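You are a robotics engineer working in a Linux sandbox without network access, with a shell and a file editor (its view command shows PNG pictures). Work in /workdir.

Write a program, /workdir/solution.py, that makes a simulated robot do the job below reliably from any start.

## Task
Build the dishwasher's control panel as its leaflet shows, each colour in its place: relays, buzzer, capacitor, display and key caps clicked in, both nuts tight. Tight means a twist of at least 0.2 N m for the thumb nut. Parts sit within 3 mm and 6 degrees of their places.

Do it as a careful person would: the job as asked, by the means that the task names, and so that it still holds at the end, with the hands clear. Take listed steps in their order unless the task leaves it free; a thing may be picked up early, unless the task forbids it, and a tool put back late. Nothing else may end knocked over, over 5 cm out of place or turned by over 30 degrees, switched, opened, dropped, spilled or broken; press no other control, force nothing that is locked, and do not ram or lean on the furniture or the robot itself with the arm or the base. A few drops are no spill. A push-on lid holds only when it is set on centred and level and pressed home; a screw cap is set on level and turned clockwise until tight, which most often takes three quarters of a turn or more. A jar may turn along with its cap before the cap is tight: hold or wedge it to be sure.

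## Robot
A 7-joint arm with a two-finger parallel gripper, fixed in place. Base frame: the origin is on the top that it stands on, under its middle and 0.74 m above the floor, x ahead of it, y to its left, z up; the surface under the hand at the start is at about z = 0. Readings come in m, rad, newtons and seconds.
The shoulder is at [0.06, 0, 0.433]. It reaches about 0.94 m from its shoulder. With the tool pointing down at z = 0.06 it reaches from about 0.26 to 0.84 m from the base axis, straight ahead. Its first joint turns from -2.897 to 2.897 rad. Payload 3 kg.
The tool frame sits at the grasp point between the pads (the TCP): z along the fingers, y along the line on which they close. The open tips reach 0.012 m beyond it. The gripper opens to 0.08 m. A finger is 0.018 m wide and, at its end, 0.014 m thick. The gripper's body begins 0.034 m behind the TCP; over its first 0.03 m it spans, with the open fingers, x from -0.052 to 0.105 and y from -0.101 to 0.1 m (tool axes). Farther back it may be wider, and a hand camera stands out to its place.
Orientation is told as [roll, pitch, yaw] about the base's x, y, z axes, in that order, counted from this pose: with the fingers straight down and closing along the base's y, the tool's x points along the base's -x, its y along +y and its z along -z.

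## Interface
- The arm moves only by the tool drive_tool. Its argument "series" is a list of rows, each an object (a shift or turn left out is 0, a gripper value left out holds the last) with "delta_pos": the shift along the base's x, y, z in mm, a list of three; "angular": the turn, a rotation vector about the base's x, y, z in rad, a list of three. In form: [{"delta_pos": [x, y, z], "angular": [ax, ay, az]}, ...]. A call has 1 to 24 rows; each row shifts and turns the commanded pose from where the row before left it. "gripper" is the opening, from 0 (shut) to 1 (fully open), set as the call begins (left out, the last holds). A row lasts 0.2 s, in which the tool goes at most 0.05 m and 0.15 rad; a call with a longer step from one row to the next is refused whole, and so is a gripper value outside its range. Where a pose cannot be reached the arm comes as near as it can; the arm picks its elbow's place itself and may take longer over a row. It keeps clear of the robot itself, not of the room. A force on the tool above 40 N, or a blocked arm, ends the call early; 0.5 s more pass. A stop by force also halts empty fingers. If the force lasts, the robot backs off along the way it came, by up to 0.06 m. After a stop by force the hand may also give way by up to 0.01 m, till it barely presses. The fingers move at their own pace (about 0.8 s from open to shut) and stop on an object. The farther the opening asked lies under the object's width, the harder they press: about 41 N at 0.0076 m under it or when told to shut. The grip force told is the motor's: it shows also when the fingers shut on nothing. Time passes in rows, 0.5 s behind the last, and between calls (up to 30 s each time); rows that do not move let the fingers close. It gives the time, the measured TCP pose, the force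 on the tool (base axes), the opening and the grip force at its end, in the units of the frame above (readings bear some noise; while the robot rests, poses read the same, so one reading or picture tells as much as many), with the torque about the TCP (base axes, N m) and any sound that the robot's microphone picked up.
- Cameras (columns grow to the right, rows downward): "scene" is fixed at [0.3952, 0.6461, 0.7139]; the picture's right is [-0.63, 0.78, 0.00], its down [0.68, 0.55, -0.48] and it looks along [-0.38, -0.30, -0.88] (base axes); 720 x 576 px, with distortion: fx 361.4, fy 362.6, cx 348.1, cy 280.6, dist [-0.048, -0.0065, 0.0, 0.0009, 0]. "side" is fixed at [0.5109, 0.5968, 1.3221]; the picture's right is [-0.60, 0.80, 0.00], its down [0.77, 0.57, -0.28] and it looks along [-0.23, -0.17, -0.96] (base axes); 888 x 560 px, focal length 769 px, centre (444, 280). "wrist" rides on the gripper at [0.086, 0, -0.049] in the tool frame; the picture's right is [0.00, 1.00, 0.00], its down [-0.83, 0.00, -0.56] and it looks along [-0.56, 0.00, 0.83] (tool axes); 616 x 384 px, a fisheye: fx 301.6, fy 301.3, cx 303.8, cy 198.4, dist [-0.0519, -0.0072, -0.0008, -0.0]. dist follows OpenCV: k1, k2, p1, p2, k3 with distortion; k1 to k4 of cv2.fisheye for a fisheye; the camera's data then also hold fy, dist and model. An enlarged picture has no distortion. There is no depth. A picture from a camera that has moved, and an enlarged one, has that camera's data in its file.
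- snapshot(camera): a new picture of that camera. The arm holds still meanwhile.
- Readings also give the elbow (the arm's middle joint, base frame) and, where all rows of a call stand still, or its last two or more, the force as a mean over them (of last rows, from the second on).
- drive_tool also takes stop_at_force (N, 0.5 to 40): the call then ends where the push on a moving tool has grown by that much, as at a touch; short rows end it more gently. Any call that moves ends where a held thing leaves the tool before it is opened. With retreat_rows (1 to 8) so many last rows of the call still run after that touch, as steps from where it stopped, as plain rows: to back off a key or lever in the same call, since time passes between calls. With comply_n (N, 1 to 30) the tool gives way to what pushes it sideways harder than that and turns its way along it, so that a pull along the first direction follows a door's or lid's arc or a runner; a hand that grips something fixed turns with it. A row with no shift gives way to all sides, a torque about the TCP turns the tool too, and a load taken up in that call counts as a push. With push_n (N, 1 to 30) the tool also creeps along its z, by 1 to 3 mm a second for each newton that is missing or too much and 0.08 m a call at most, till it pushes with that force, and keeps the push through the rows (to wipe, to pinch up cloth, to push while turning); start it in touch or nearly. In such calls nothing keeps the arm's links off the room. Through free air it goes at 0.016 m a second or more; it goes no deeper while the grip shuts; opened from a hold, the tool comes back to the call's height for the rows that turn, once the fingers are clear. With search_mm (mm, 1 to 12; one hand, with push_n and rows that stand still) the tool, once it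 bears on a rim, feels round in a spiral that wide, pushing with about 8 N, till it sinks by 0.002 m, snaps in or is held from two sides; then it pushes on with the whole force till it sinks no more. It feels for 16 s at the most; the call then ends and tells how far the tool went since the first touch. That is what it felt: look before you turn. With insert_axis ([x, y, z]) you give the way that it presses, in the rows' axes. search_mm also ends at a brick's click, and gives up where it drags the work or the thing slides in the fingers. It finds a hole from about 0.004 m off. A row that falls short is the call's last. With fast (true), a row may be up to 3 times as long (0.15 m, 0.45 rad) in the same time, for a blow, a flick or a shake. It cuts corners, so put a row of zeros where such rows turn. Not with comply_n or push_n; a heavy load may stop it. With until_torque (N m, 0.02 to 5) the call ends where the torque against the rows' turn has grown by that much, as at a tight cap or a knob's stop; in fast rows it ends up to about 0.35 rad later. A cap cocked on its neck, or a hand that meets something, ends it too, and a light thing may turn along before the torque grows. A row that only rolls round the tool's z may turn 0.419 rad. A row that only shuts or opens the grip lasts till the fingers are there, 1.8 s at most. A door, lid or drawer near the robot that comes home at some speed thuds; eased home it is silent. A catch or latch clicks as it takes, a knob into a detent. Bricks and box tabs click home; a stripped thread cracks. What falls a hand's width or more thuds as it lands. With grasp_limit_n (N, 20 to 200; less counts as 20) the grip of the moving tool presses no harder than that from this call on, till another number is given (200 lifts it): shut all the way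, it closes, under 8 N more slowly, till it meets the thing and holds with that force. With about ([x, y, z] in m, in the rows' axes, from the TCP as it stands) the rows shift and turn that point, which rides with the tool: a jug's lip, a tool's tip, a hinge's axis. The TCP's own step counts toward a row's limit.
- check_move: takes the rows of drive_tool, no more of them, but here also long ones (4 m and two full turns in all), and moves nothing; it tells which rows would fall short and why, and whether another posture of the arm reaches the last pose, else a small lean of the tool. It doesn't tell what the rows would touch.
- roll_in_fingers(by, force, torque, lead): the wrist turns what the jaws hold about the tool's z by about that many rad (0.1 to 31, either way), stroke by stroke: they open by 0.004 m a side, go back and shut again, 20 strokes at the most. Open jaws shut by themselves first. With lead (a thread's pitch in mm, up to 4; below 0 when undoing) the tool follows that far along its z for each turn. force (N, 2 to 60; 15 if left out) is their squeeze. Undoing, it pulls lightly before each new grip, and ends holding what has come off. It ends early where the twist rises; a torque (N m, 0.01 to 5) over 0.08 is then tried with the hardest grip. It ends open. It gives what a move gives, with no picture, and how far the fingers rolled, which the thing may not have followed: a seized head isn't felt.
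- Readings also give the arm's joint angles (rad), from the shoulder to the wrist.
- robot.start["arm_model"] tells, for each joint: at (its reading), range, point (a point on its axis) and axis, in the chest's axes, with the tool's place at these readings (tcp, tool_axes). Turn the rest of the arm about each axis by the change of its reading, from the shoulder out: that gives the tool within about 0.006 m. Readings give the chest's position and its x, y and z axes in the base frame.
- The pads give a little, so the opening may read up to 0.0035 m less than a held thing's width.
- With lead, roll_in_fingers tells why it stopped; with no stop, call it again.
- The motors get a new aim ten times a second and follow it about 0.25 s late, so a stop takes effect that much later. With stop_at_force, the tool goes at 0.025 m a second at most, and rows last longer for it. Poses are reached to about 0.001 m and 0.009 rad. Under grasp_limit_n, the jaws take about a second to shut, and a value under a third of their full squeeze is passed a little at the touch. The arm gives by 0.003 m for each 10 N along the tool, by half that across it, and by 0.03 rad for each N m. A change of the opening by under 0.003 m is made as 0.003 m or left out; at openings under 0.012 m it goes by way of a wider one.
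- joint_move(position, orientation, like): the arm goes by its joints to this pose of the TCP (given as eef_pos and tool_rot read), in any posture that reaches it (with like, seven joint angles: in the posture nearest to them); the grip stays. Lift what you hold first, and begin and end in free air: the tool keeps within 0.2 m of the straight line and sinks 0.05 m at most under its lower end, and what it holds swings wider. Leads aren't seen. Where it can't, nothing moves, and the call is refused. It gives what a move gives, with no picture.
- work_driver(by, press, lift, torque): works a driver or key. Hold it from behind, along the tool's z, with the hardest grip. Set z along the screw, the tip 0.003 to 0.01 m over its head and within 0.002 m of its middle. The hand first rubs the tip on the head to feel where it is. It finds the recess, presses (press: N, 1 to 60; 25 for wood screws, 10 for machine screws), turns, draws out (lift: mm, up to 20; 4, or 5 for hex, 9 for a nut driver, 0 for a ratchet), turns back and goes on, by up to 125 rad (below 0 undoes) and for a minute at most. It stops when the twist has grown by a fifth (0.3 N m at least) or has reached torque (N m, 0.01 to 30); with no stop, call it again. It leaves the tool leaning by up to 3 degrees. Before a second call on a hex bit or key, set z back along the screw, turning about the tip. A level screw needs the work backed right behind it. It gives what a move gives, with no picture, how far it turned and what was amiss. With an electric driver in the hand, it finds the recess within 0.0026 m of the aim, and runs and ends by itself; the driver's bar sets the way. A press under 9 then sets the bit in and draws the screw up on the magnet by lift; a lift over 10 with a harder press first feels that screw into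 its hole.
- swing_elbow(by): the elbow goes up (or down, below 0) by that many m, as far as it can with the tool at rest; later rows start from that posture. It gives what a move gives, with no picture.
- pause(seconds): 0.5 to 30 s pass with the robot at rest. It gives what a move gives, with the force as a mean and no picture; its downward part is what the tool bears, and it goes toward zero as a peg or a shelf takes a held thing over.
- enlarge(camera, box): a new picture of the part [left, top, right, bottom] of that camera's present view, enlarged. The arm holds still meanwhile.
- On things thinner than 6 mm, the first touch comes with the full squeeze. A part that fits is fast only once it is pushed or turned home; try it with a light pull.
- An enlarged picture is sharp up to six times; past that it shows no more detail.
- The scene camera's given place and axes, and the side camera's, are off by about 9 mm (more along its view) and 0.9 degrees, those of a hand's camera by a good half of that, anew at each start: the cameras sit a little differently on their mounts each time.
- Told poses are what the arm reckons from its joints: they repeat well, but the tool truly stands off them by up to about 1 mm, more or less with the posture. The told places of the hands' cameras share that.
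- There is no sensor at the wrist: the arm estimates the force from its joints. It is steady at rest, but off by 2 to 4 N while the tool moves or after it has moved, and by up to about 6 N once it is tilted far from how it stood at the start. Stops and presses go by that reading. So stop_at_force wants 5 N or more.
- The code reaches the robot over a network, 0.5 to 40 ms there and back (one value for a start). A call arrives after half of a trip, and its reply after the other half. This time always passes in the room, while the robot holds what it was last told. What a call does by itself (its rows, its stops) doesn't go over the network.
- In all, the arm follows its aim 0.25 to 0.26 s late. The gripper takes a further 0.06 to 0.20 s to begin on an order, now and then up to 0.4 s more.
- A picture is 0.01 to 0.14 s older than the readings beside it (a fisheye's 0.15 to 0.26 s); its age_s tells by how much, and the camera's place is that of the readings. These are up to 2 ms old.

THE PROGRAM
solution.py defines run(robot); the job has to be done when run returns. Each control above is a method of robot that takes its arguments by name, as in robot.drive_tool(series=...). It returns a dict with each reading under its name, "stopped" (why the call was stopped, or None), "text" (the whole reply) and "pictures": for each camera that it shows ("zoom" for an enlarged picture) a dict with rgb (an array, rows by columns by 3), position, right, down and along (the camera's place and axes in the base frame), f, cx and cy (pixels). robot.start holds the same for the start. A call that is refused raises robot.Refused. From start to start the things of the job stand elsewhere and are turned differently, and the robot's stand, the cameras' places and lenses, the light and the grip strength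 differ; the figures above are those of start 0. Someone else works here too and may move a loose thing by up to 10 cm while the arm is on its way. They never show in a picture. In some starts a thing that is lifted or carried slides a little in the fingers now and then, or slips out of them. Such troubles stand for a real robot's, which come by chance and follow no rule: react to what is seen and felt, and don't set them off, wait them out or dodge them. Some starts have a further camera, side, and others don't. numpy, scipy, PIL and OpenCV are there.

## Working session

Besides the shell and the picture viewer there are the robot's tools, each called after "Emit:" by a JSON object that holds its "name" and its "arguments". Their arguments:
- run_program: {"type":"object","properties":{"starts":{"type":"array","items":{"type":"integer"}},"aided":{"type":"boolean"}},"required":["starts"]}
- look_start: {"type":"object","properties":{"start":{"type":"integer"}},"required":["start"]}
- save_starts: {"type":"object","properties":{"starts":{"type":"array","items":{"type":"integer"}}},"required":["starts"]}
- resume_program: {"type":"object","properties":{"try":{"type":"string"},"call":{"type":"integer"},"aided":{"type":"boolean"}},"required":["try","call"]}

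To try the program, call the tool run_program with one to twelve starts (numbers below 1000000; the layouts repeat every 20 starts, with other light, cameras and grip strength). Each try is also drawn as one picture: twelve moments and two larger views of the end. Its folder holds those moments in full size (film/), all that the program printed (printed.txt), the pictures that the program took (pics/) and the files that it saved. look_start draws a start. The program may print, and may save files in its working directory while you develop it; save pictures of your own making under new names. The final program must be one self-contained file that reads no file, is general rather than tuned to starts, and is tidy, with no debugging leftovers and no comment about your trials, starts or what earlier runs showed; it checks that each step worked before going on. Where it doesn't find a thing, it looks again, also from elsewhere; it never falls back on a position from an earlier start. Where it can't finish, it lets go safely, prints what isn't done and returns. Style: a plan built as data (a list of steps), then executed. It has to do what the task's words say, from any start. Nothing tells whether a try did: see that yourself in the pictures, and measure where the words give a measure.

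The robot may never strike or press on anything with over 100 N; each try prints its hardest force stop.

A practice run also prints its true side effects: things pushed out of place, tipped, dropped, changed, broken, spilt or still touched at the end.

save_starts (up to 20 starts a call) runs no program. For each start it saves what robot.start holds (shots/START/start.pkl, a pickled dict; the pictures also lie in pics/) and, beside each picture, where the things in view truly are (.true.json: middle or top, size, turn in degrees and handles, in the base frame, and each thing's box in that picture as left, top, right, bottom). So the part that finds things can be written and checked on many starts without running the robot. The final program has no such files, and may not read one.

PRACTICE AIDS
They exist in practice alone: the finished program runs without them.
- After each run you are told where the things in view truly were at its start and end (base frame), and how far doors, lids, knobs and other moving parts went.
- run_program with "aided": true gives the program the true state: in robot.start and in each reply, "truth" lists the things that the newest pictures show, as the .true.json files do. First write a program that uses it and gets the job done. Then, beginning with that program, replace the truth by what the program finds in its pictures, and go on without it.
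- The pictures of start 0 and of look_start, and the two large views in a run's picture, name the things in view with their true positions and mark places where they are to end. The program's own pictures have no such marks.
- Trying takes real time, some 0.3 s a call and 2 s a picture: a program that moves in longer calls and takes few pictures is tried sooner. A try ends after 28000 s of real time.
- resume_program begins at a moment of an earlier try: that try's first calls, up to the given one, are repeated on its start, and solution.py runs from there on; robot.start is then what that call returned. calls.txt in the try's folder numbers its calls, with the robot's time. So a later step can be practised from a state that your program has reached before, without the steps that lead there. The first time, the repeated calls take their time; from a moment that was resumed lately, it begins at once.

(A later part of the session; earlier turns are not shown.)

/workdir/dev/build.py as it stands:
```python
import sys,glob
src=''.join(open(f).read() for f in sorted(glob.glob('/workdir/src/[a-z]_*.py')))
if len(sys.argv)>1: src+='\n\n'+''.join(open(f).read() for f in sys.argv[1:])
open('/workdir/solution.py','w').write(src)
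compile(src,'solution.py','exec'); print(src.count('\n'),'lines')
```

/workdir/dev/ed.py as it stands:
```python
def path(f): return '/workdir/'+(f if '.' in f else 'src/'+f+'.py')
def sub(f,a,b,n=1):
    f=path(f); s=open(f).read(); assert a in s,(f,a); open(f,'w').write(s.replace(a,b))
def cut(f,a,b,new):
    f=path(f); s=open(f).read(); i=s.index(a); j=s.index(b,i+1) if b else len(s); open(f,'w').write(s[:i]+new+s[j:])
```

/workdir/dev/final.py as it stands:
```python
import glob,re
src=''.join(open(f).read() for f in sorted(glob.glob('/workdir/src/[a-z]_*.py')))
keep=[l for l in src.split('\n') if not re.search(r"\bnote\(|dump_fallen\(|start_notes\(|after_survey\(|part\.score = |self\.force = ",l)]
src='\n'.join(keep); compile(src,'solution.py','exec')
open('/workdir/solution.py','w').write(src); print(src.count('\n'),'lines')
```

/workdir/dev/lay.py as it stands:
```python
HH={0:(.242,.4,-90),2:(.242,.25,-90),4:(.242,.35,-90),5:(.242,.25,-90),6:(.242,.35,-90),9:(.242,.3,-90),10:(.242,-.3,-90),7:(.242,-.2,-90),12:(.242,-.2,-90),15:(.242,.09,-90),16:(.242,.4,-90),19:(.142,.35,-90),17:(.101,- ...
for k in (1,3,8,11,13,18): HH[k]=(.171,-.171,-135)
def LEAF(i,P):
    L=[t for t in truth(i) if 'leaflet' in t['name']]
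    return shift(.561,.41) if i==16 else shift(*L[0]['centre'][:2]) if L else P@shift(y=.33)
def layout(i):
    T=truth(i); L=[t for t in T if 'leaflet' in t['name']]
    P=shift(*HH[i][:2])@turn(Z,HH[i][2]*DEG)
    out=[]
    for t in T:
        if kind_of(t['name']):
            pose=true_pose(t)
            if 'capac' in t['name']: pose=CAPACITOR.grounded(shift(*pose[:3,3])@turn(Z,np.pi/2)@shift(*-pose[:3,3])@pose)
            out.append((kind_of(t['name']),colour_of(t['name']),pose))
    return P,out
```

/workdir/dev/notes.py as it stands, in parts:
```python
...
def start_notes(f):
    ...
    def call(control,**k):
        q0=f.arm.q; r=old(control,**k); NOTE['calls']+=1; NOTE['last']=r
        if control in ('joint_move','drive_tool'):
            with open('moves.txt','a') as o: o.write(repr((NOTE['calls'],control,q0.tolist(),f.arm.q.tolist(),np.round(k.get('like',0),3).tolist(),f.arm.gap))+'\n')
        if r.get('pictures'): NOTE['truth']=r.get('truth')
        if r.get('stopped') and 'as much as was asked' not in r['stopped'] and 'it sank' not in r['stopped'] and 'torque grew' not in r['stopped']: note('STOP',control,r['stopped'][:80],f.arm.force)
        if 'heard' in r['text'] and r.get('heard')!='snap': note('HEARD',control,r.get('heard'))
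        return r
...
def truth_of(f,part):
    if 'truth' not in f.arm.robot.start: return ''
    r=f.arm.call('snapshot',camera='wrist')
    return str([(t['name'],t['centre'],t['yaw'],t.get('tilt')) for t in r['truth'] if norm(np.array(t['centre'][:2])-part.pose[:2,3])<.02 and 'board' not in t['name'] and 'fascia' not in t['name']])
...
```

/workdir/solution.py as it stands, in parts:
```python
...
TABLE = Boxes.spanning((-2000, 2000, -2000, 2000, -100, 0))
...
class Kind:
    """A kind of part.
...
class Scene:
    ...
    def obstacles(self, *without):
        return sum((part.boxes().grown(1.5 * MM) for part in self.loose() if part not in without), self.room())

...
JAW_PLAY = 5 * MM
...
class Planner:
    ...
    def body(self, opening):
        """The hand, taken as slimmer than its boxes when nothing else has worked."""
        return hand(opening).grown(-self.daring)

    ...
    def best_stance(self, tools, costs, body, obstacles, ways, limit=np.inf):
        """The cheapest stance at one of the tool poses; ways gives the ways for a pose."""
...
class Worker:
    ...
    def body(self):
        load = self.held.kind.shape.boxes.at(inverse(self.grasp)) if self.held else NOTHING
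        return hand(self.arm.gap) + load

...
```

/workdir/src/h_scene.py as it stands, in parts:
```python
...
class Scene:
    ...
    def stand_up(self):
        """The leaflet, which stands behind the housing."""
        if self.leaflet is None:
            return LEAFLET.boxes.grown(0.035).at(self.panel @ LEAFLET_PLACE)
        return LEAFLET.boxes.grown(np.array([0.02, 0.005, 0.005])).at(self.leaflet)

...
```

```bash
cd /workdir; export OMP_NUM_THREADS=1 OPENBLAS_NUM_THREADS=1; (timeout 560 python3 dev/dry.py 0 1 2 3 4 5 6 7 8 9 > /tmp/d1.txt 2>&1 &  timeout 560 python3 dev/dry.py 10 11 12 13 14 15 16 17 18 19 > /tmp/d2.txt 2>&1; wait); cut -c1-260 /tmp/d1.txt /tmp/d2.txt; sed -n 1356p solution.py
```

```text
0 None fascia:o[R98,-1] yellowC:ssss greenC:ssss 741 22s
1 None blue relay:[! could not be brought to its seat.](78s) FAIL [ 520. -204.   10.] 40 78s
2 None redC:s[UN:back_off 4]ss[UN:back_off 4] greenC:ssss 663 16s
3 None whiteC:sDss yellowC:sDss 690 20s
4 None capacitor:ss[UN:back_off 6] fascia:oo[R102,-17] right nut:[UN:screw_on 7][UN:screw_on 7] purpleC:s[UN:back_off 4][UN:press 4]ss[UN:back_off 4][UN:press 4] greenC:s[UN:back_off 4]s[UN:take 4]s[UN:back_off 4] 656 22s
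5 None circuit board:[UN:back_off 4] capacitor:[R2,41]ss fascia:o[R101,-26] redC:s[UN:back_off 4]ss[UN:back_off 4] 697 24s
6 None capacitor:s[UN:back_off 6] purpleC:s[UN:back_off 4][UN:press 4]ss[UN:back_off 4][UN:press 4] greenC:ss[UN:back_off 4] 610 18s
7 None capacitor:os 568 16s
8 None capacitor:s[UN:take 6]s 595 21s
9 None fascia:oo[R73,-7] redC:ssss yellowC:s[UN:back_off 4] 704 20s
10 None left nut:[UN:back_off 7] redC:sss[UN:back_off 6] purpleC:ssss 631 13s
11 None whiteC:sDss yellowC:sDss 689 23s
12 None purpleC:ssss 620 14s
13 None  568 15s
14 None left nut:[UN:screw_on 7] yellowC:ssDss greenC:sDss 799 24s
15 None left nut:[UN:screw_on 4] 570 17s
16 None capacitor:[! could not be brought to its seat.](33s) FAIL [535. 679.   7.] 89 35s
17 None redC:ssss purpleC:ssss 693 18s
18 None whiteC:sDss yellowC:sDss 739 23s
19 None greenC:ssss 639 19s
        return self.best_stance(goals @ grasp, costs, self.body(width + JAW_PLAY), self.scene.obstacles(part) + TABLE, self.ways_in)
```

```bash
cd /workdir; export OMP_NUM_THREADS=1 OPENBLAS_NUM_THREADS=1; sed -i 's/LEAFLET.boxes.grown(np.array(\[0.02, 0.005, 0.005\]))/LEAFLET.boxes.grown(0.003)/' src/h_scene.py; python3 dev/final.py; (timeout 560 python3 dev/dry.py 1 > /tmp/d1.txt 2>&1 &  timeout 560 python3 dev/dry.py 16 > /tmp/d2.txt 2>&1; wait); cut -c1-260 /tmp/d1.txt /tmp/d2.txt; grep -n "LEAF" dev/lay.py
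```

```text
2048 lines
1 None whiteC:sDss 703 17s
16 None capacitor:[D-43,3][D-99,5]ss(23s) fascia:[R87,-2] redC:ssss 686 42s
3:def LEAF(i,P):
```

```bash
cd /workdir; export OMP_NUM_THREADS=1 OPENBLAS_NUM_THREADS=1; PYTHONPATH=dev python3 - <<'EOF'
from ed import *
sub('i_plan',"""        return self.best_stance(goals @ grasp, costs, self.body(width + JAW_PLAY), self.scene.obstacles(part) + TABLE, self.ways_in)""","""        obstacles = self.scene.obstacles(part) + TABLE
        return self.best_stance(goals @ grasp, costs, self.body(width + JAW_PLAY), obstacles, self.ways_in)""")
EOF
python3 dev/final.py; python3 dev/lint.py; grep -n "truth\|open(\|pickle\|time\.\|note" solution.py; tail -32 solution.py
```

```text
2049 lines
unused []
undefined set()
long []
    (Fitter.click_in, 'display', DISPLAY, 'black', seat(*WINDOW, 32.5)),
    (Fitter.lower_onto_studs, 'fascia', FASCIA, 'white', seat(0, 0, 24)),
    *((Fitter.screw_on, f'{side} nut', NUT, 'yellow', seat(*place, 57.5)) for side, place in zip(('left', 'right'), STUDS)),
    *((Fitter.click_in, f'{colour} key cap', KEY_CAP, colour, seat(*place, 47.3))
      for colour, place in zip(('red', 'white', 'yellow', 'purple', 'green'), KEYS)),
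]
ATTEMPTS = 24


def attempt(fitter, action, *arguments):
    """Tries an action till it works; tells whether it did."""
    for _ in range(ATTEMPTS):
        try:
            fitter.recover()
            action(fitter, *arguments)
            return True
        except Trouble as trouble:
            print(f'Setback: {trouble}.')
    return False


def run(robot):
    parts = [Part(*step[1:]) for step in PLAN]
    fitter = Fitter(robot, parts)
    if attempt(fitter, Fitter.survey):
        for (action, *_), part in zip(PLAN, parts):
            part.mounted = attempt(fitter, action, part)
            if not part.mounted:
                break
    attempt(fitter, Fitter.withdraw)
    missing = [part.name for part in parts if not part.mounted]
    print('Not mounted: ' + ', '.join(missing) if missing else 'The control panel is built.')
```

Emit:
{"name": "run_program", "arguments": {"starts": [100,101,102,103,104,105,106,107,108,109]}}

```text
start 100: the program ran to its end; ended at 1753 s after 1010 calls; force stops 0; side effects: none; picture: runs/034_start100/film.png
truly, at the start (base frame, m): circuit board middle [0.071, 0.61, 0.012], turned -130.0 degrees; panel fascia middle [0.211, 0.058, 0.021], turned -90.0 degrees; black relay middle [0.324, 0.573, 0.011], turned 19.0 degrees; blue relay middle [0.275, 0.591, 0.011], turned 25.0 degrees; orange relay middle [0.231, 0.698, 0.011], turned -1.0 degrees; display module middle [0.338, 0.185, 0.012], turned -53.0 degrees; round buzzer middle [0.341, 0.497, 0.008], turned -146.0 degrees; brown capacitor middle [0.388, 0.663, 0.007], turned -128.0 degrees; red key cap middle [0.38, 0.121, 0.008], turned 151.0 degrees; white key cap middle [0.392, 0.037, 0.008], turned -149.0 degrees; yellow key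 cap middle [0.41, 0.505, 0.008], turned -8.0 degrees; purple key cap middle [0.465, 0.072, 0.008], turned -154.0 degrees; green key cap middle [0.429, 0.248, 0.008], turned 176.0 degrees; thumb nut middle [0.363, 0.345, 0.008], turned 86.0 degrees; thumb nut middle [0.532, 0.105, 0.008], turned 177.0 degrees; panel leaflet middle [0.572, 0.4, 0.133], turned -90.0 degrees
truly, at the end (base frame, m): circuit board middle [0.243, 0.4, 0.03], turned -90.0 degrees; panel fascia middle [0.243, 0.4, 0.045], turned -90.0 degrees; black relay middle [0.264, 0.494, 0.031], turned -91.0 degrees; blue relay middle [0.264, 0.464, 0.031], turned -90.0 degrees; orange relay middle [0.264, 0.434, 0.031], turned -90.0 degrees; display module middle [0.22, 0.472, 0.033], turned -90.0 degrees; round buzzer middle [0.264, 0.354, 0.029], turned -86.0 degrees; red key cap middle [0.22, 0.422, 0.047], turned -87.0 degrees; white key cap middle [0.22, 0.392, 0.047], turned -87.0 degrees; yellow key cap middle [0.22, 0.362, 0.047], turned 91.0 degrees; purple key cap middle [0.22, 0.332, 0.047], turned 90.0 degrees; green key cap middle [0.22, 0.302, 0.047], turned 90.0 degrees; thumb nut middle [0.239, 0.518, 0.058], turned 10.0 degrees; thumb nut middle [0.261, 0.282, 0.057], turned 76.0 degrees; panel leaflet middle [0.572, 0.4, 0.133], turned -90.0 degrees
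Setback: the red key cap does not click in this way round.
Setback: the white key cap does not click in this way round.
Setback: the purple key cap does not click in this way round.
The control panel is built.

start 101: the program ran to its end; ended at 1751 s after 1016 calls; force stops 1, the hardest at 40 N; side effects: none; picture: runs/034_start101/film.png
truly, at the start (base frame, m): circuit board middle [0.362, 0.1, 0.012], turned -124.0 degrees; panel fascia middle [-0.1, -0.325, 0.021], turned -150.0 degrees; black relay middle [0.296, -0.231, 0.011], turned -56.0 degrees; orange relay middle [0.384, -0.161, 0.011], turned -108.0 degrees; display module middle [0.241, -0.334, 0.012], turned -35.0 degrees; round buzzer middle [0.487, 0.069, 0.008], turned 44.0 degrees; brown capacitor middle [0.516, -0.015, 0.007], turned 138.0 degrees; red key cap middle [0.084, -0.359, 0.008], turned 152.0 degrees; white key cap middle [0.173, -0.378, 0.008], turned -124.0 degrees; yellow key cap middle [0.421, -0.092, 0.008], turned -76.0 degrees; purple key cap middle [0.099, -0.419, 0.008], turned -53.0 degrees; green key cap middle [0.122, -0.519, 0.008], turned -24.0 degrees; thumb nut middle [0.006, -0.473, 0.008], turned 15.0 degrees; thumb nut middle [-0.03, -0.52, 0.008], turned -20.0 degrees; panel leaflet middle [0.37, -0.416, 0.133], turned -135.0 degrees
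truly, at the end (base frame, m): circuit board middle [0.172, -0.172, 0.03], turned -135.0 degrees; panel fascia middle [0.172, -0.172, 0.044], turned -135.0 degrees; black relay middle [0.254, -0.12, 0.031], turned -135.0 degrees; orange relay middle [0.211, -0.163, 0.031], turned -135.0 degrees; display module middle [0.207, -0.105, 0.033], turned -135.0 degrees; red key cap middle [0.172, -0.14, 0.047], turned -135.0 degrees; white key cap middle [0.15, -0.161, 0.047], turned -134.0 degrees; yellow key cap middle [0.129, -0.182, 0.047], turned -136.0 degrees; purple key cap middle [0.108, -0.203, 0.047], turned -134.0 degrees; green key cap middle [0.087, -0.224, 0.047], turned 45.0 degrees; thumb nut middle [0.252, -0.086, 0.058], turned -122.0 degrees; thumb nut middle [0.101, -0.268, 0.057], turned -167.0 degrees; panel leaflet middle [0.371, -0.417, 0.133], turned -134.0 degrees
Setback: the red key cap does not click in this way round.
Setback: the yellow key cap does not go into its place.
Setback: the yellow key cap does not click in this way round.
Setback: the purple key cap does not go into its place.
The control panel is built.

start 102: the program ran to its end; ended at 3080 s after 1650 calls; force stops 0; side effects: capacitor on the floor; picture: runs/034_start102/film.png
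truly, at the start (base frame, m): circuit board middle [0.282, 0.623, 0.012], turned -101.0 degrees; panel fascia middle [0.218, -0.089, 0.021], turned -84.0 degrees; black relay middle [0.081, 0.359, 0.011], turned -66.0 degrees; blue relay middle [0.206, 0.454, 0.011], turned -39.0 degrees; orange relay middle [0.401, 0.697, 0.011], turned -67.0 degrees; display module middle [0.434, 0.226, 0.012], turned -68.0 degrees; round buzzer middle [0.461, 0.647, 0.008], turned -163.0 degrees; brown capacitor middle [0.458, 0.51, 0.007], turned 53.0 degrees; red key cap middle [0.347, 0.004, 0.008], turned -167.0 degrees; white key cap middle [0.346, -0.084, 0.008], turned -129.0 degrees; yellow key cap middle [0.369, 0.447, 0.008], turned 97.0 degrees; purple key cap middle [0.369, 0.199, 0.008], turned -137.0 degrees; green key cap middle [0.366, 0.148, 0.008], turned -98.0 degrees; thumb nut middle [0.423, -0.027, 0.008], turned -109.0 degrees; thumb nut middle [0.42, 0.04, 0.008], turned 168.0 degrees; panel leaflet middle [0.572, 0.25, 0.133], turned -90.0 degrees
truly, at the end (base frame, m): circuit board middle [0.242, 0.249, 0.03], turned -90.0 degrees; panel fascia middle [0.218, -0.089, 0.021], turned -84.0 degrees; black relay middle [0.263, 0.343, 0.031], turned -90.0 degrees; blue relay middle [0.263, 0.313, 0.031], turned 90.0 degrees; orange relay middle [0.263, 0.283, 0.031], turned 90.0 degrees; display module middle [0.434, 0.226, 0.012], turned -68.0 degrees; round buzzer middle [0.263, 0.203, 0.028], turned -102.0 degrees; brown capacitor middle [-0.389, 0.543, -0.733], turned -104.0 degrees; red key cap middle [0.347, 0.004, 0.008], turned -167.0 degrees; white key cap middle [0.346, -0.084, 0.008], turned -129.0 degrees; yellow key cap middle [0.369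, 0.447, 0.008], turned 97.0 degrees; purple key cap middle [0.369, 0.199, 0.008], turned -137.0 degrees; green key cap middle [0.366, 0.148, 0.008], turned -98.0 degrees; thumb nut middle [0.423, -0.027, 0.008], turned -109.0 degrees; thumb nut middle [0.42, 0.04, 0.008], turned 168.0 degrees; panel leaflet middle [0.575, 0.244, 0.133], turned -91.0 degrees
Setback: the capacitor slipped out of the fingers.
Setback: the capacitor was not found.
Setback: the capacitor was not found.
Setback: the capacitor was not found.
Setback: the capacitor was not found.
Setback: the capacitor was not found.
Setback: the capacitor was not found.
Setback: the capacitor was not found.
Setback: the capacitor was not found.
Setback: the capacitor was not found.
Setback: the capacitor was not found.
Setback: the capacitor was not found.
Setback: the capacitor was not found.
Setback: the capacitor was not found.
Setback: the capacitor was not found.
Setback: the capacitor was not found.
Setback: the capacitor was not found.
Setback: the capacitor was not found.
Setback: the capacitor was not found.
Setback: the capacitor was not found.
Setback: the capacitor was not found.
Setback: the capacitor was not found.
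Setback: the capacitor was not found.
Setback: the capacitor was not found.
Not mounted: capacitor, display, fascia, left nut, right nut, red key cap, white key cap, yellow key cap, purple key cap, green key cap

start 103: the program ran to its end; ended at 2139 s after 1222 calls; force stops 1, the hardest at 40 N; side effects: none; picture: runs/034_start103/film.png
truly, at the start (base frame, m): circuit board middle [0.276, 0.069, 0.012], turned 156.0 degrees; panel fascia middle [-0.125, -0.333, 0.021], turned -158.0 degrees; black relay middle [0.538, -0.115, 0.011], turned -130.0 degrees; blue relay middle [0.474, 0.068, 0.011], turned -71.0 degrees; orange relay middle [0.531, -0.045, 0.011], turned -5.0 degrees; display module middle [0.301, -0.243, 0.012], turned -91.0 degrees; round buzzer middle [0.554, 0.017, 0.008], turned -166.0 degrees; brown capacitor middle [0.417, -0.021, 0.007], turned -125.0 degrees; red key cap middle [0.321, -0.172, 0.008], turned 44.0 degrees; white key cap middle [0.16, -0.38, 0.008], turned 76.0 degrees; yellow key cap middle [0.091, -0.454, 0.008], turned 144.0 degrees; purple key cap middle [0.092, -0.365, 0.008], turned 179.0 degrees; green key cap middle [0.053, -0.544, 0.008], turned -15.0 degrees; thumb nut middle [0.247, -0.281, 0.008], turned -71.0 degrees; thumb nut middle [-0.047, -0.476, 0.008], turned -99.0 degrees; panel leaflet middle [0.404, -0.404, 0.133], turned -135.0 degrees
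truly, at the end (base frame, m): circuit board middle [0.172, -0.172, 0.03], turned -135.0 degrees; panel fascia middle [0.172, -0.172, 0.045], turned -135.0 degrees; black relay middle [0.254, -0.12, 0.031], turned 44.0 degrees; orange relay middle [0.211, -0.162, 0.031], turned 46.0 degrees; display module middle [0.207, -0.104, 0.033], turned -135.0 degrees; red key cap middle [0.172, -0.14, 0.047], turned 45.0 degrees; white key cap middle [0.15, -0.161, 0.047], turned 45.0 degrees; yellow key cap middle [0.129, -0.182, 0.047], turned 46.0 degrees; purple key cap middle [0.108, -0.203, 0.047], turned -135.0 degrees; green key cap middle [0.087, -0.224, 0.047], turned -134.0 degrees; thumb nut middle [0.252, -0.086, 0.058], turned -177.0 degrees; thumb nut middle [0.101, -0.268, 0.057], turned 111.0 degrees; panel leaflet middle [0.404, -0.404, 0.133], turned -135.0 degrees
Setback: the white key cap does not click in this way round.
Setback: the purple key cap does not go into its place.
Setback: the purple key cap does not go into its place.
Setback: the purple key cap does not go into its place.
Setback: the purple key cap does not go into its place.
Setback: the purple key cap does not go into its place.
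Setback: the purple key cap does not go into its place.
Setback: the purple key cap does not go into its place.
Setback: the purple key cap does not click in this way round.
The control panel is built.

start 104: the program ran to its end; ended at 1857 s after 1076 calls; force stops 0; side effects: none; picture: runs/034_start104/film.png
truly, at the start (base frame, m): circuit board middle [0.078, 0.613, 0.012], turned -28.0 degrees; panel fascia middle [0.194, 0.029, 0.021], turned -97.0 degrees; black relay middle [0.441, 0.351, 0.011], turned 100.0 degrees; blue relay middle [0.503, 0.608, 0.011], turned 99.0 degrees; orange relay middle [0.388, 0.363, 0.011], turned 106.0 degrees; display module middle [0.359, 0.68, 0.012], turned 110.0 degrees; round buzzer middle [0.358, 0.474, 0.008], turned -43.0 degrees; brown capacitor middle [0.337, 0.342, 0.007], turned 74.0 degrees; red key cap middle [0.42, 0.218, 0.008], turned 62.0 degrees; white key cap middle [0.392, 0.168, 0.008], turned 14.0 degrees; yellow key cap middle [0.367, 0.528, 0.008], turned -177.0 degrees; purple key cap middle [0.392, 0.064, 0.008], turned -177.0 degrees; green key cap middle [0.367, 0.285, 0.008], turned -63.0 degrees; thumb nut middle [0.322, 0.1, 0.008], turned 82.0 degrees; thumb nut middle [0.366, -0.009, 0.008], turned 52.0 degrees; panel leaflet middle [0.572, 0.35, 0.133], turned -90.0 degrees
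truly, at the end (base frame, m): circuit board middle [0.243, 0.35, 0.03], turned -90.0 degrees; panel fascia middle [0.244, 0.35, 0.045], turned -90.0 degrees; black relay middle [0.265, 0.444, 0.031], turned -90.0 degrees; blue relay middle [0.264, 0.414, 0.031], turned -90.0 degrees; orange relay middle [0.264, 0.384, 0.031], turned 90.0 degrees; display module middle [0.22, 0.422, 0.033], turned -90.0 degrees; round buzzer middle [0.264, 0.304, 0.029], turned 153.0 degrees; brown capacitor middle [0.264, 0.267, 0.031], turned -25.0 degrees; red key cap middle [0.22, 0.372, 0.047], turned 93.0 degrees; white key cap middle [0.22, 0.342, 0.047], turned 89.0 degrees; yellow key cap middle [0.22, 0.312, 0.047], turned 90.0 degrees; purple key cap middle [0.22, 0.282, 0.047], turned -90.0 degrees; green key cap middle [0.22, 0.252, 0.047], turned 89.0 degrees; thumb nut middle [0.239, 0.468, 0.058], turned -14.0 degrees; thumb nut middle [0.261, 0.232, 0.057], turned -51.0 degrees; panel leaflet middle [0.573, 0.37, 0.133], turned -89.0 degrees
Setback: the red key cap does not click in this way round.
Setback: the white key cap does not click in this way round.
Setback: the green key cap does not click in this way round.
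The control panel is built.

start 105: the program ran to its end; ended at 2020 s after 1163 calls; force stops 1, the hardest at 40 N; side effects: none; picture: runs/034_start105/film.png
truly, at the start (base frame, m): circuit board middle [0.079, 0.507, 0.012], turned 70.0 degrees; panel fascia middle [0.215, -0.1, 0.021], turned -102.0 degrees; black relay middle [0.377, 0.476, 0.011], turned -44.0 degrees; blue relay middle [0.4, 0.391, 0.011], turned -27.0 degrees; orange relay middle [0.285, 0.557, 0.011], turned 95.0 degrees; display module middle [0.327, 0.321, 0.012], turned 105.0 degrees; round buzzer middle [0.304, 0.504, 0.008], turned 14.0 degrees; brown capacitor middle [0.162, 0.2, 0.007], turned -140.0 degrees; red key cap middle [0.373, 0.085, 0.008], turned 155.0 degrees; white key cap middle [0.418, -0.068, 0.008], turned -98.0 degrees; yellow key cap middle [0.387, 0.29, 0.008], turned 36.0 degrees; purple key cap middle [0.453, -0.018, 0.008], turned 14.0 degrees; green key cap middle [0.358, 0.195, 0.008], turned -119.0 degrees; thumb nut middle [0.418, -0.121, 0.008], turned 176.0 degrees; thumb nut middle [0.348, 0.001, 0.008], turned -92.0 degrees; panel leaflet middle [0.572, 0.25, 0.133], turned -90.0 degrees
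truly, at the end (base frame, m): circuit board middle [0.242, 0.25, 0.03], turned -90.0 degrees; panel fascia middle [0.242, 0.25, 0.045], turned -90.0 degrees; black relay middle [0.263, 0.344, 0.031], turned -90.0 degrees; blue relay middle [0.263, 0.314, 0.031], turned -90.0 degrees; orange relay middle [0.263, 0.284, 0.031], turned 90.0 degrees; display module middle [0.219, 0.322, 0.033], turned -90.0 degrees; round buzzer middle [0.263, 0.204, 0.029], turned 29.0 degrees; brown capacitor middle [0.263, 0.167, 0.031], turned -12.0 degrees; red key cap middle [0.219, 0.272, 0.047], turned 93.0 degrees; white key cap middle [0.219, 0.242, 0.047], turned -88.0 degrees; yellow key cap middle [0.219, 0.212, 0.047], turned 88.0 degrees; purple key cap middle [0.219, 0.182, 0.047], turned -88.0 degrees; green key cap middle [0.219, 0.152, 0.047], turned 90.0 degrees; thumb nut middle [0.239, 0.368, 0.058], turned 82.0 degrees; thumb nut middle [0.261, 0.132, 0.057], turned 170.0 degrees; panel leaflet middle [0.572, 0.25, 0.133], turned -90.0 degrees
Setback: the hand met something on its way to the capacitor.
Setback: the red key cap does not click in this way round.
Setback: the white key cap does not click in this way round.
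Setback: the green key cap does not go into its place.
Setback: the green key cap does not go into its place.
Setback: the green key cap does not click in this way round.
The control panel is built.

start 106: the program ran to its end; ended at 1921 s after 1102 calls; force stops 2, the hardest at 65 N; side effects: none; picture: runs/034_start106/film.png
truly, at the start (base frame, m): circuit board middle [0.046, 0.674, 0.012], turned 23.0 degrees; panel fascia middle [0.247, -0.007, 0.021], turned -74.0 degrees; black relay middle [0.495, 0.604, 0.011], turned 3.0 degrees; blue relay middle [0.36, 0.617, 0.011], turned -7.0 degrees; orange relay middle [0.213, 0.559, 0.011], turned 166.0 degrees; display module middle [0.068, 0.435, 0.012], turned 134.0 degrees; round buzzer middle [0.471, 0.695, 0.008], turned -62.0 degrees; brown capacitor middle [0.419, 0.557, 0.007], turned 174.0 degrees; red key cap middle [0.327, 0.369, 0.008], turned 29.0 degrees; white key cap middle [0.449, -0.023, 0.008], turned 45.0 degrees; yellow key cap middle [0.349, 0.228, 0.008], turned 32.0 degrees; purple key cap middle [0.435, 0.117, 0.008], turned 96.0 degrees; green key cap middle [0.374, 0.362, 0.008], turned 6.0 degrees; thumb nut middle [0.411, 0.184, 0.008], turned -168.0 degrees; thumb nut middle [0.363, 0.445, 0.008], turned -124.0 degrees
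truly, at the end (base frame, m): circuit board middle [0.243, 0.35, 0.03], turned -90.0 degrees; panel fascia middle [0.243, 0.35, 0.045], turned -90.0 degrees; blue relay middle [0.264, 0.414, 0.031], turned 90.0 degrees; orange relay middle [0.264, 0.384, 0.031], turned 90.0 degrees; display module middle [0.22, 0.422, 0.033], turned -90.0 degrees; round buzzer middle [0.264, 0.304, 0.029], turned 165.0 degrees; brown capacitor middle [0.264, 0.267, 0.031], turned 50.0 degrees; red key cap middle [0.22, 0.372, 0.047], turned -90.0 degrees; white key cap middle [0.22, 0.342, 0.047], turned -91.0 degrees; yellow key cap middle [0.22, 0.312, 0.047], turned -87.0 degrees; purple key cap middle [0.22, 0.282, 0.047], turned -91.0 degrees; green key cap middle [0.22, 0.252, 0.047], turned 89.0 degrees; thumb nut middle [0.261, 0.232, 0.057], turned 95.0 degrees; thumb nut middle [0.239, 0.468, 0.058], turned 148.0 degrees; panel leaflet middle [0.575, 0.347, 0.133], turned -89.0 degrees
Setback: the red key cap does not click in this way round.
Setback: the hand met something on its way to the white key cap.
Setback: the white key cap does not click in this way round.
Setback: the purple key cap does not click in this way round.
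The control panel is built.

start 107: the program ran to its end; ended at 2039 s after 1232 calls; force stops 2, the hardest at 45 N; side effects: none; picture: runs/034_start107/film.png
truly, at the start (base frame, m): circuit board middle [0.221, 0.162, 0.012], turned 108.0 degrees; panel fascia middle [0.133, -0.518, 0.021], turned -103.0 degrees; black relay middle [0.398, -0.122, 0.011], turned 25.0 degrees; blue relay middle [0.363, -0.238, 0.011], turned 146.0 degrees; orange relay middle [0.526, 0.1, 0.011], turned -92.0 degrees; display module middle [0.394, 0.096, 0.012], turned -65.0 degrees; round buzzer middle [0.355, -0.18, 0.008], turned -150.0 degrees; red key cap middle [0.376, -0.393, 0.008], turned 17.0 degrees; white key cap middle [0.451, -0.605, 0.008], turned 172.0 degrees; yellow key cap middle [0.255, -0.388, 0.008], turned 123.0 degrees; purple key cap middle [0.306, -0.611, 0.008], turned 103.0 degrees; green key cap middle [0.348, -0.345, 0.008], turned -117.0 degrees; thumb nut middle [0.336, -0.468, 0.008], turned -2.0 degrees; thumb nut middle [0.49, -0.521, 0.008], turned 117.0 degrees; panel leaflet middle [0.548, -0.199, 0.133], turned -90.0 degrees
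truly, at the end (base frame, m): circuit board middle [0.243, -0.2, 0.03], turned -90.0 degrees; panel fascia middle [0.243, -0.2, 0.045], turned -90.0 degrees; black relay middle [0.264, -0.106, 0.031], turned -90.0 degrees; blue relay middle [0.264, -0.136, 0.031], turned 90.0 degrees; display module middle [0.22, -0.128, 0.033], turned -90.0 degrees; round buzzer middle [0.264, -0.246, 0.029], turned -43.0 degrees; red key cap middle [0.22, -0.178, 0.047], turned 89.0 degrees; white key cap middle [0.22, -0.208, 0.047], turned 89.0 degrees; yellow key cap middle [0.22, -0.238, 0.047], turned 89.0 degrees; purple key cap middle [0.22, -0.268, 0.047], turned 90.0 degrees; green key cap middle [0.22, -0.298, 0.047], turned -90.0 degrees; thumb nut middle [0.239, -0.082, 0.058], turned -50.0 degrees; thumb nut middle [0.261, -0.318, 0.057], turned 14.0 degrees; panel leaflet middle [0.552, -0.209, 0.133], turned -94.0 degrees
Setback: the arm was held up on its way.
Setback: the arm was held up on its way.
Setback: the orange relay slipped out of the fingers.
Setback: the red key cap does not click in this way round.
Setback: the yellow key cap does not click in this way round.
Setback: the purple key cap does not click in this way round.
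Setback: the purple key cap slipped out of the fingers.
Setback: the purple key cap does not click in this way round.
Setback: the green key cap does not click in this way round.
The control panel is built.

start 108: the program ran to its end; ended at 2783 s after 1640 calls; force stops 3, the hardest at 99 N; side effects: none; picture: runs/034_start108/film.png
truly, at the start (base frame, m): circuit board middle [0.274, 0.129, 0.012], turned -11.0 degrees; panel fascia middle [-0.137, -0.333, 0.021], turned -146.0 degrees; black relay middle [0.385, -0.173, 0.011], turned 128.0 degrees; blue relay middle [0.438, -0.042, 0.011], turned -81.0 degrees; orange relay middle [0.485, 0.046, 0.011], turned -171.0 degrees; display module middle [0.259, -0.241, 0.012], turned 37.0 degrees; round buzzer middle [0.329, -0.184, 0.008], turned 178.0 degrees; brown capacitor middle [0.407, -0.078, 0.007], turned -168.0 degrees; red key cap middle [-0.051, -0.515, 0.008], turned 168.0 degrees; white key cap middle [0.179, -0.308, 0.008], turned -160.0 degrees; yellow key cap middle [0.034, -0.383, 0.008], turned -133.0 degrees; purple key cap middle [0.24, -0.355, 0.008], turned -152.0 degrees; green key cap middle [0.115, -0.508, 0.008], turned -108.0 degrees; thumb nut middle [0.19, -0.573, 0.008], turned 1.0 degrees; thumb nut middle [0.129, -0.346, 0.008], turned 60.0 degrees; panel leaflet middle [0.404, -0.404, 0.133], turned -135.0 degrees
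truly, at the end (base frame, m): circuit board middle [0.172, -0.172, 0.03], turned -135.0 degrees; panel fascia middle [0.171, -0.172, 0.045], turned -135.0 degrees; black relay middle [0.253, -0.12, 0.031], turned -135.0 degrees; blue relay middle [0.232, -0.141, 0.031], turned 45.0 degrees; orange relay middle [0.21, -0.163, 0.031], turned -135.0 degrees; display module middle [0.206, -0.105, 0.033], turned -135.0 degrees; red key cap middle [0.171, -0.14, 0.047], turned -135.0 degrees; white key cap middle [0.15, -0.161, 0.047], turned 43.0 degrees; yellow key cap middle [0.128, -0.182, 0.047], turned -133.0 degrees; purple key cap middle [0.107, -0.203, 0.047], turned 47.0 degrees; green key cap middle [0.086, -0.224, 0.047], turned 42.0 degrees; thumb nut middle [0.101, -0.268, 0.057], turned -141.0 degrees; thumb nut middle [0.252, -0.086, 0.058], turned -67.0 degrees; panel leaflet middle [0.404, -0.404, 0.133], turned -135.0 degrees
Setback: the capacitor does not go into its place.
Setback: the red key cap does not click in this way round.
Setback: the white key cap does not click in this way round.
Setback: the white key cap slipped out of the fingers.
Setback: the white key cap does not click in this way round.
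Setback: the white key cap slipped out of the fingers.
Setback: the white key cap does not click in this way round.
Setback: the yellow key cap does not go into its place.
Setback: the yellow key cap slipped out of the fingers.
Setback: the yellow key cap does not click in this way round.
Setback: the purple key cap does not go into its place.
Setback: the purple key cap slipped out of the fingers.
Setback: the purple key cap does not go into its place.
The control panel is built.

start 109: the program ran to its end; ended at 1816 s after 1063 calls; force stops 2, the hardest at 44 N; side effects: none; picture: runs/034_start109/film.png
truly, at the start (base frame, m): circuit board middle [0.093, 0.623, 0.012], turned -57.0 degrees; panel fascia middle [0.193, -0.058, 0.021], turned -87.0 degrees; black relay middle [0.31, 0.504, 0.011], turned -37.0 degrees; blue relay middle [0.239, 0.608, 0.011], turned -14.0 degrees; orange relay middle [0.144, 0.343, 0.011], turned -166.0 degrees; display module middle [0.363, 0.185, 0.012], turned -133.0 degrees; round buzzer middle [0.434, 0.649, 0.008], turned -91.0 degrees; brown capacitor middle [0.403, 0.57, 0.007], turned 99.0 degrees; red key cap middle [0.436, 0.154, 0.008], turned 149.0 degrees; white key cap middle [0.371, -0.1, 0.008], turned 35.0 degrees; yellow key cap middle [0.372, 0.41, 0.008], turned -131.0 degrees; purple key cap middle [0.574, -0.068, 0.008], turned 68.0 degrees; green key cap middle [0.434, 0.246, 0.008], turned -125.0 degrees; thumb nut middle [0.385, 0.309, 0.008], turned -20.0 degrees; thumb nut middle [0.292, 0.016, 0.008], turned 37.0 degrees; panel leaflet middle [0.572, 0.3, 0.133], turned -90.0 degrees
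truly, at the end (base frame, m): circuit board middle [0.244, 0.3, 0.03], turned -90.0 degrees; panel fascia middle [0.244, 0.3, 0.045], turned -90.0 degrees; black relay middle [0.265, 0.394, 0.031], turned -90.0 degrees; blue relay middle [0.265, 0.364, 0.031], turned -90.0 degrees; orange relay middle [0.265, 0.334, 0.031], turned 90.0 degrees; display module middle [0.221, 0.372, 0.033], turned -90.0 degrees; round buzzer middle [0.265, 0.255, 0.028], turned -78.0 degrees; red key cap middle [0.221, 0.322, 0.047], turned -90.0 degrees; white key cap middle [0.221, 0.292, 0.047], turned -90.0 degrees; yellow key cap middle [0.221, 0.262, 0.047], turned -89.0 degrees; purple key cap middle [0.221, 0.232, 0.047], turned -87.0 degrees; green key cap middle [0.221, 0.202, 0.047], turned 88.0 degrees; thumb nut middle [0.261, 0.182, 0.057], turned -118.0 degrees; thumb nut middle [0.239, 0.418, 0.058], turned -109.0 degrees; panel leaflet middle [0.572, 0.3, 0.133], turned -90.0 degrees
Setback: the left nut slipped out of the fingers.
Setback: the red key cap does not click in this way round.
Setback: the yellow key cap does not click in this way round.
Setback: the purple key cap does not click in this way round.
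Setback: the purple key cap does not go into its place.
The control panel is built.
```

```bash
cd /workdir; ls runs/034_start108 runs/034_start108/film; head -5 runs/034_start108/calls.txt; grep -v "^[0-9]* [0-9.]* s [a-z_]*$" runs/034_start108/calls.txt | head; cat runs/034_start108/printed.txt | head -20; ls runs/034_start108/pics | wc -l; cat runs/034_start108/pics/$(ls runs/034_start108/pics | grep zoom.json | head -1) | head -c 700
```

```text
runs/034_start108:
calls.txt
film
film.png
pics
printed.txt
solution.py

runs/034_start108/film:
00_0s.png
01_85s.png
02_140s.png
03_273s.png
04_421s.png
05_734s.png
06_904s.png
07_1239s.png
08_1536s.png
09_2102s.png
10_2455s.png
11_2783s.png
1 2.1 s joint_move
2 3.1 s pause
3 3.1 s snapshot
4 4.8 s joint_move
5 5.8 s pause
Setback: the capacitor does not go into its place.
Setback: the red key cap does not click in this way round.
Setback: the white key cap does not click in this way round.
Setback: the white key cap slipped out of the fingers.
Setback: the white key cap does not click in this way round.
Setback: the white key cap slipped out of the fingers.
Setback: the white key cap does not click in this way round.
Setback: the yellow key cap does not go into its place.
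Setback: the yellow key cap slipped out of the fingers.
Setback: the yellow key cap does not click in this way round.
Setback: the purple key cap does not go into its place.
Setback: the purple key cap slipped out of the fingers.
Setback: the purple key cap does not go into its place.
The control panel is built.
266
{"position": [0.3905, 0.0169, 0.4183], "right": [-0.0473, 0.9989, -0.0038], "down": [0.994, 0.0475, 0.0991], "along": [0.0991, 0.0009, -0.995], "f": 333.5, "cx": 299.5, "cy": 308.9, "age_s": 0.163}
```

```bash
cd /workdir; cp solution.py dev/solution_034.py; sed -i "s/    if 'truth' not in f.arm.robot.start: return ''/    return ''/; s/r\['stopped'\]\[:80\]/r['stopped'][:140]/" dev/notes.py; python3 dev/build.py dev/notes.py
```

```text
2123 lines
```

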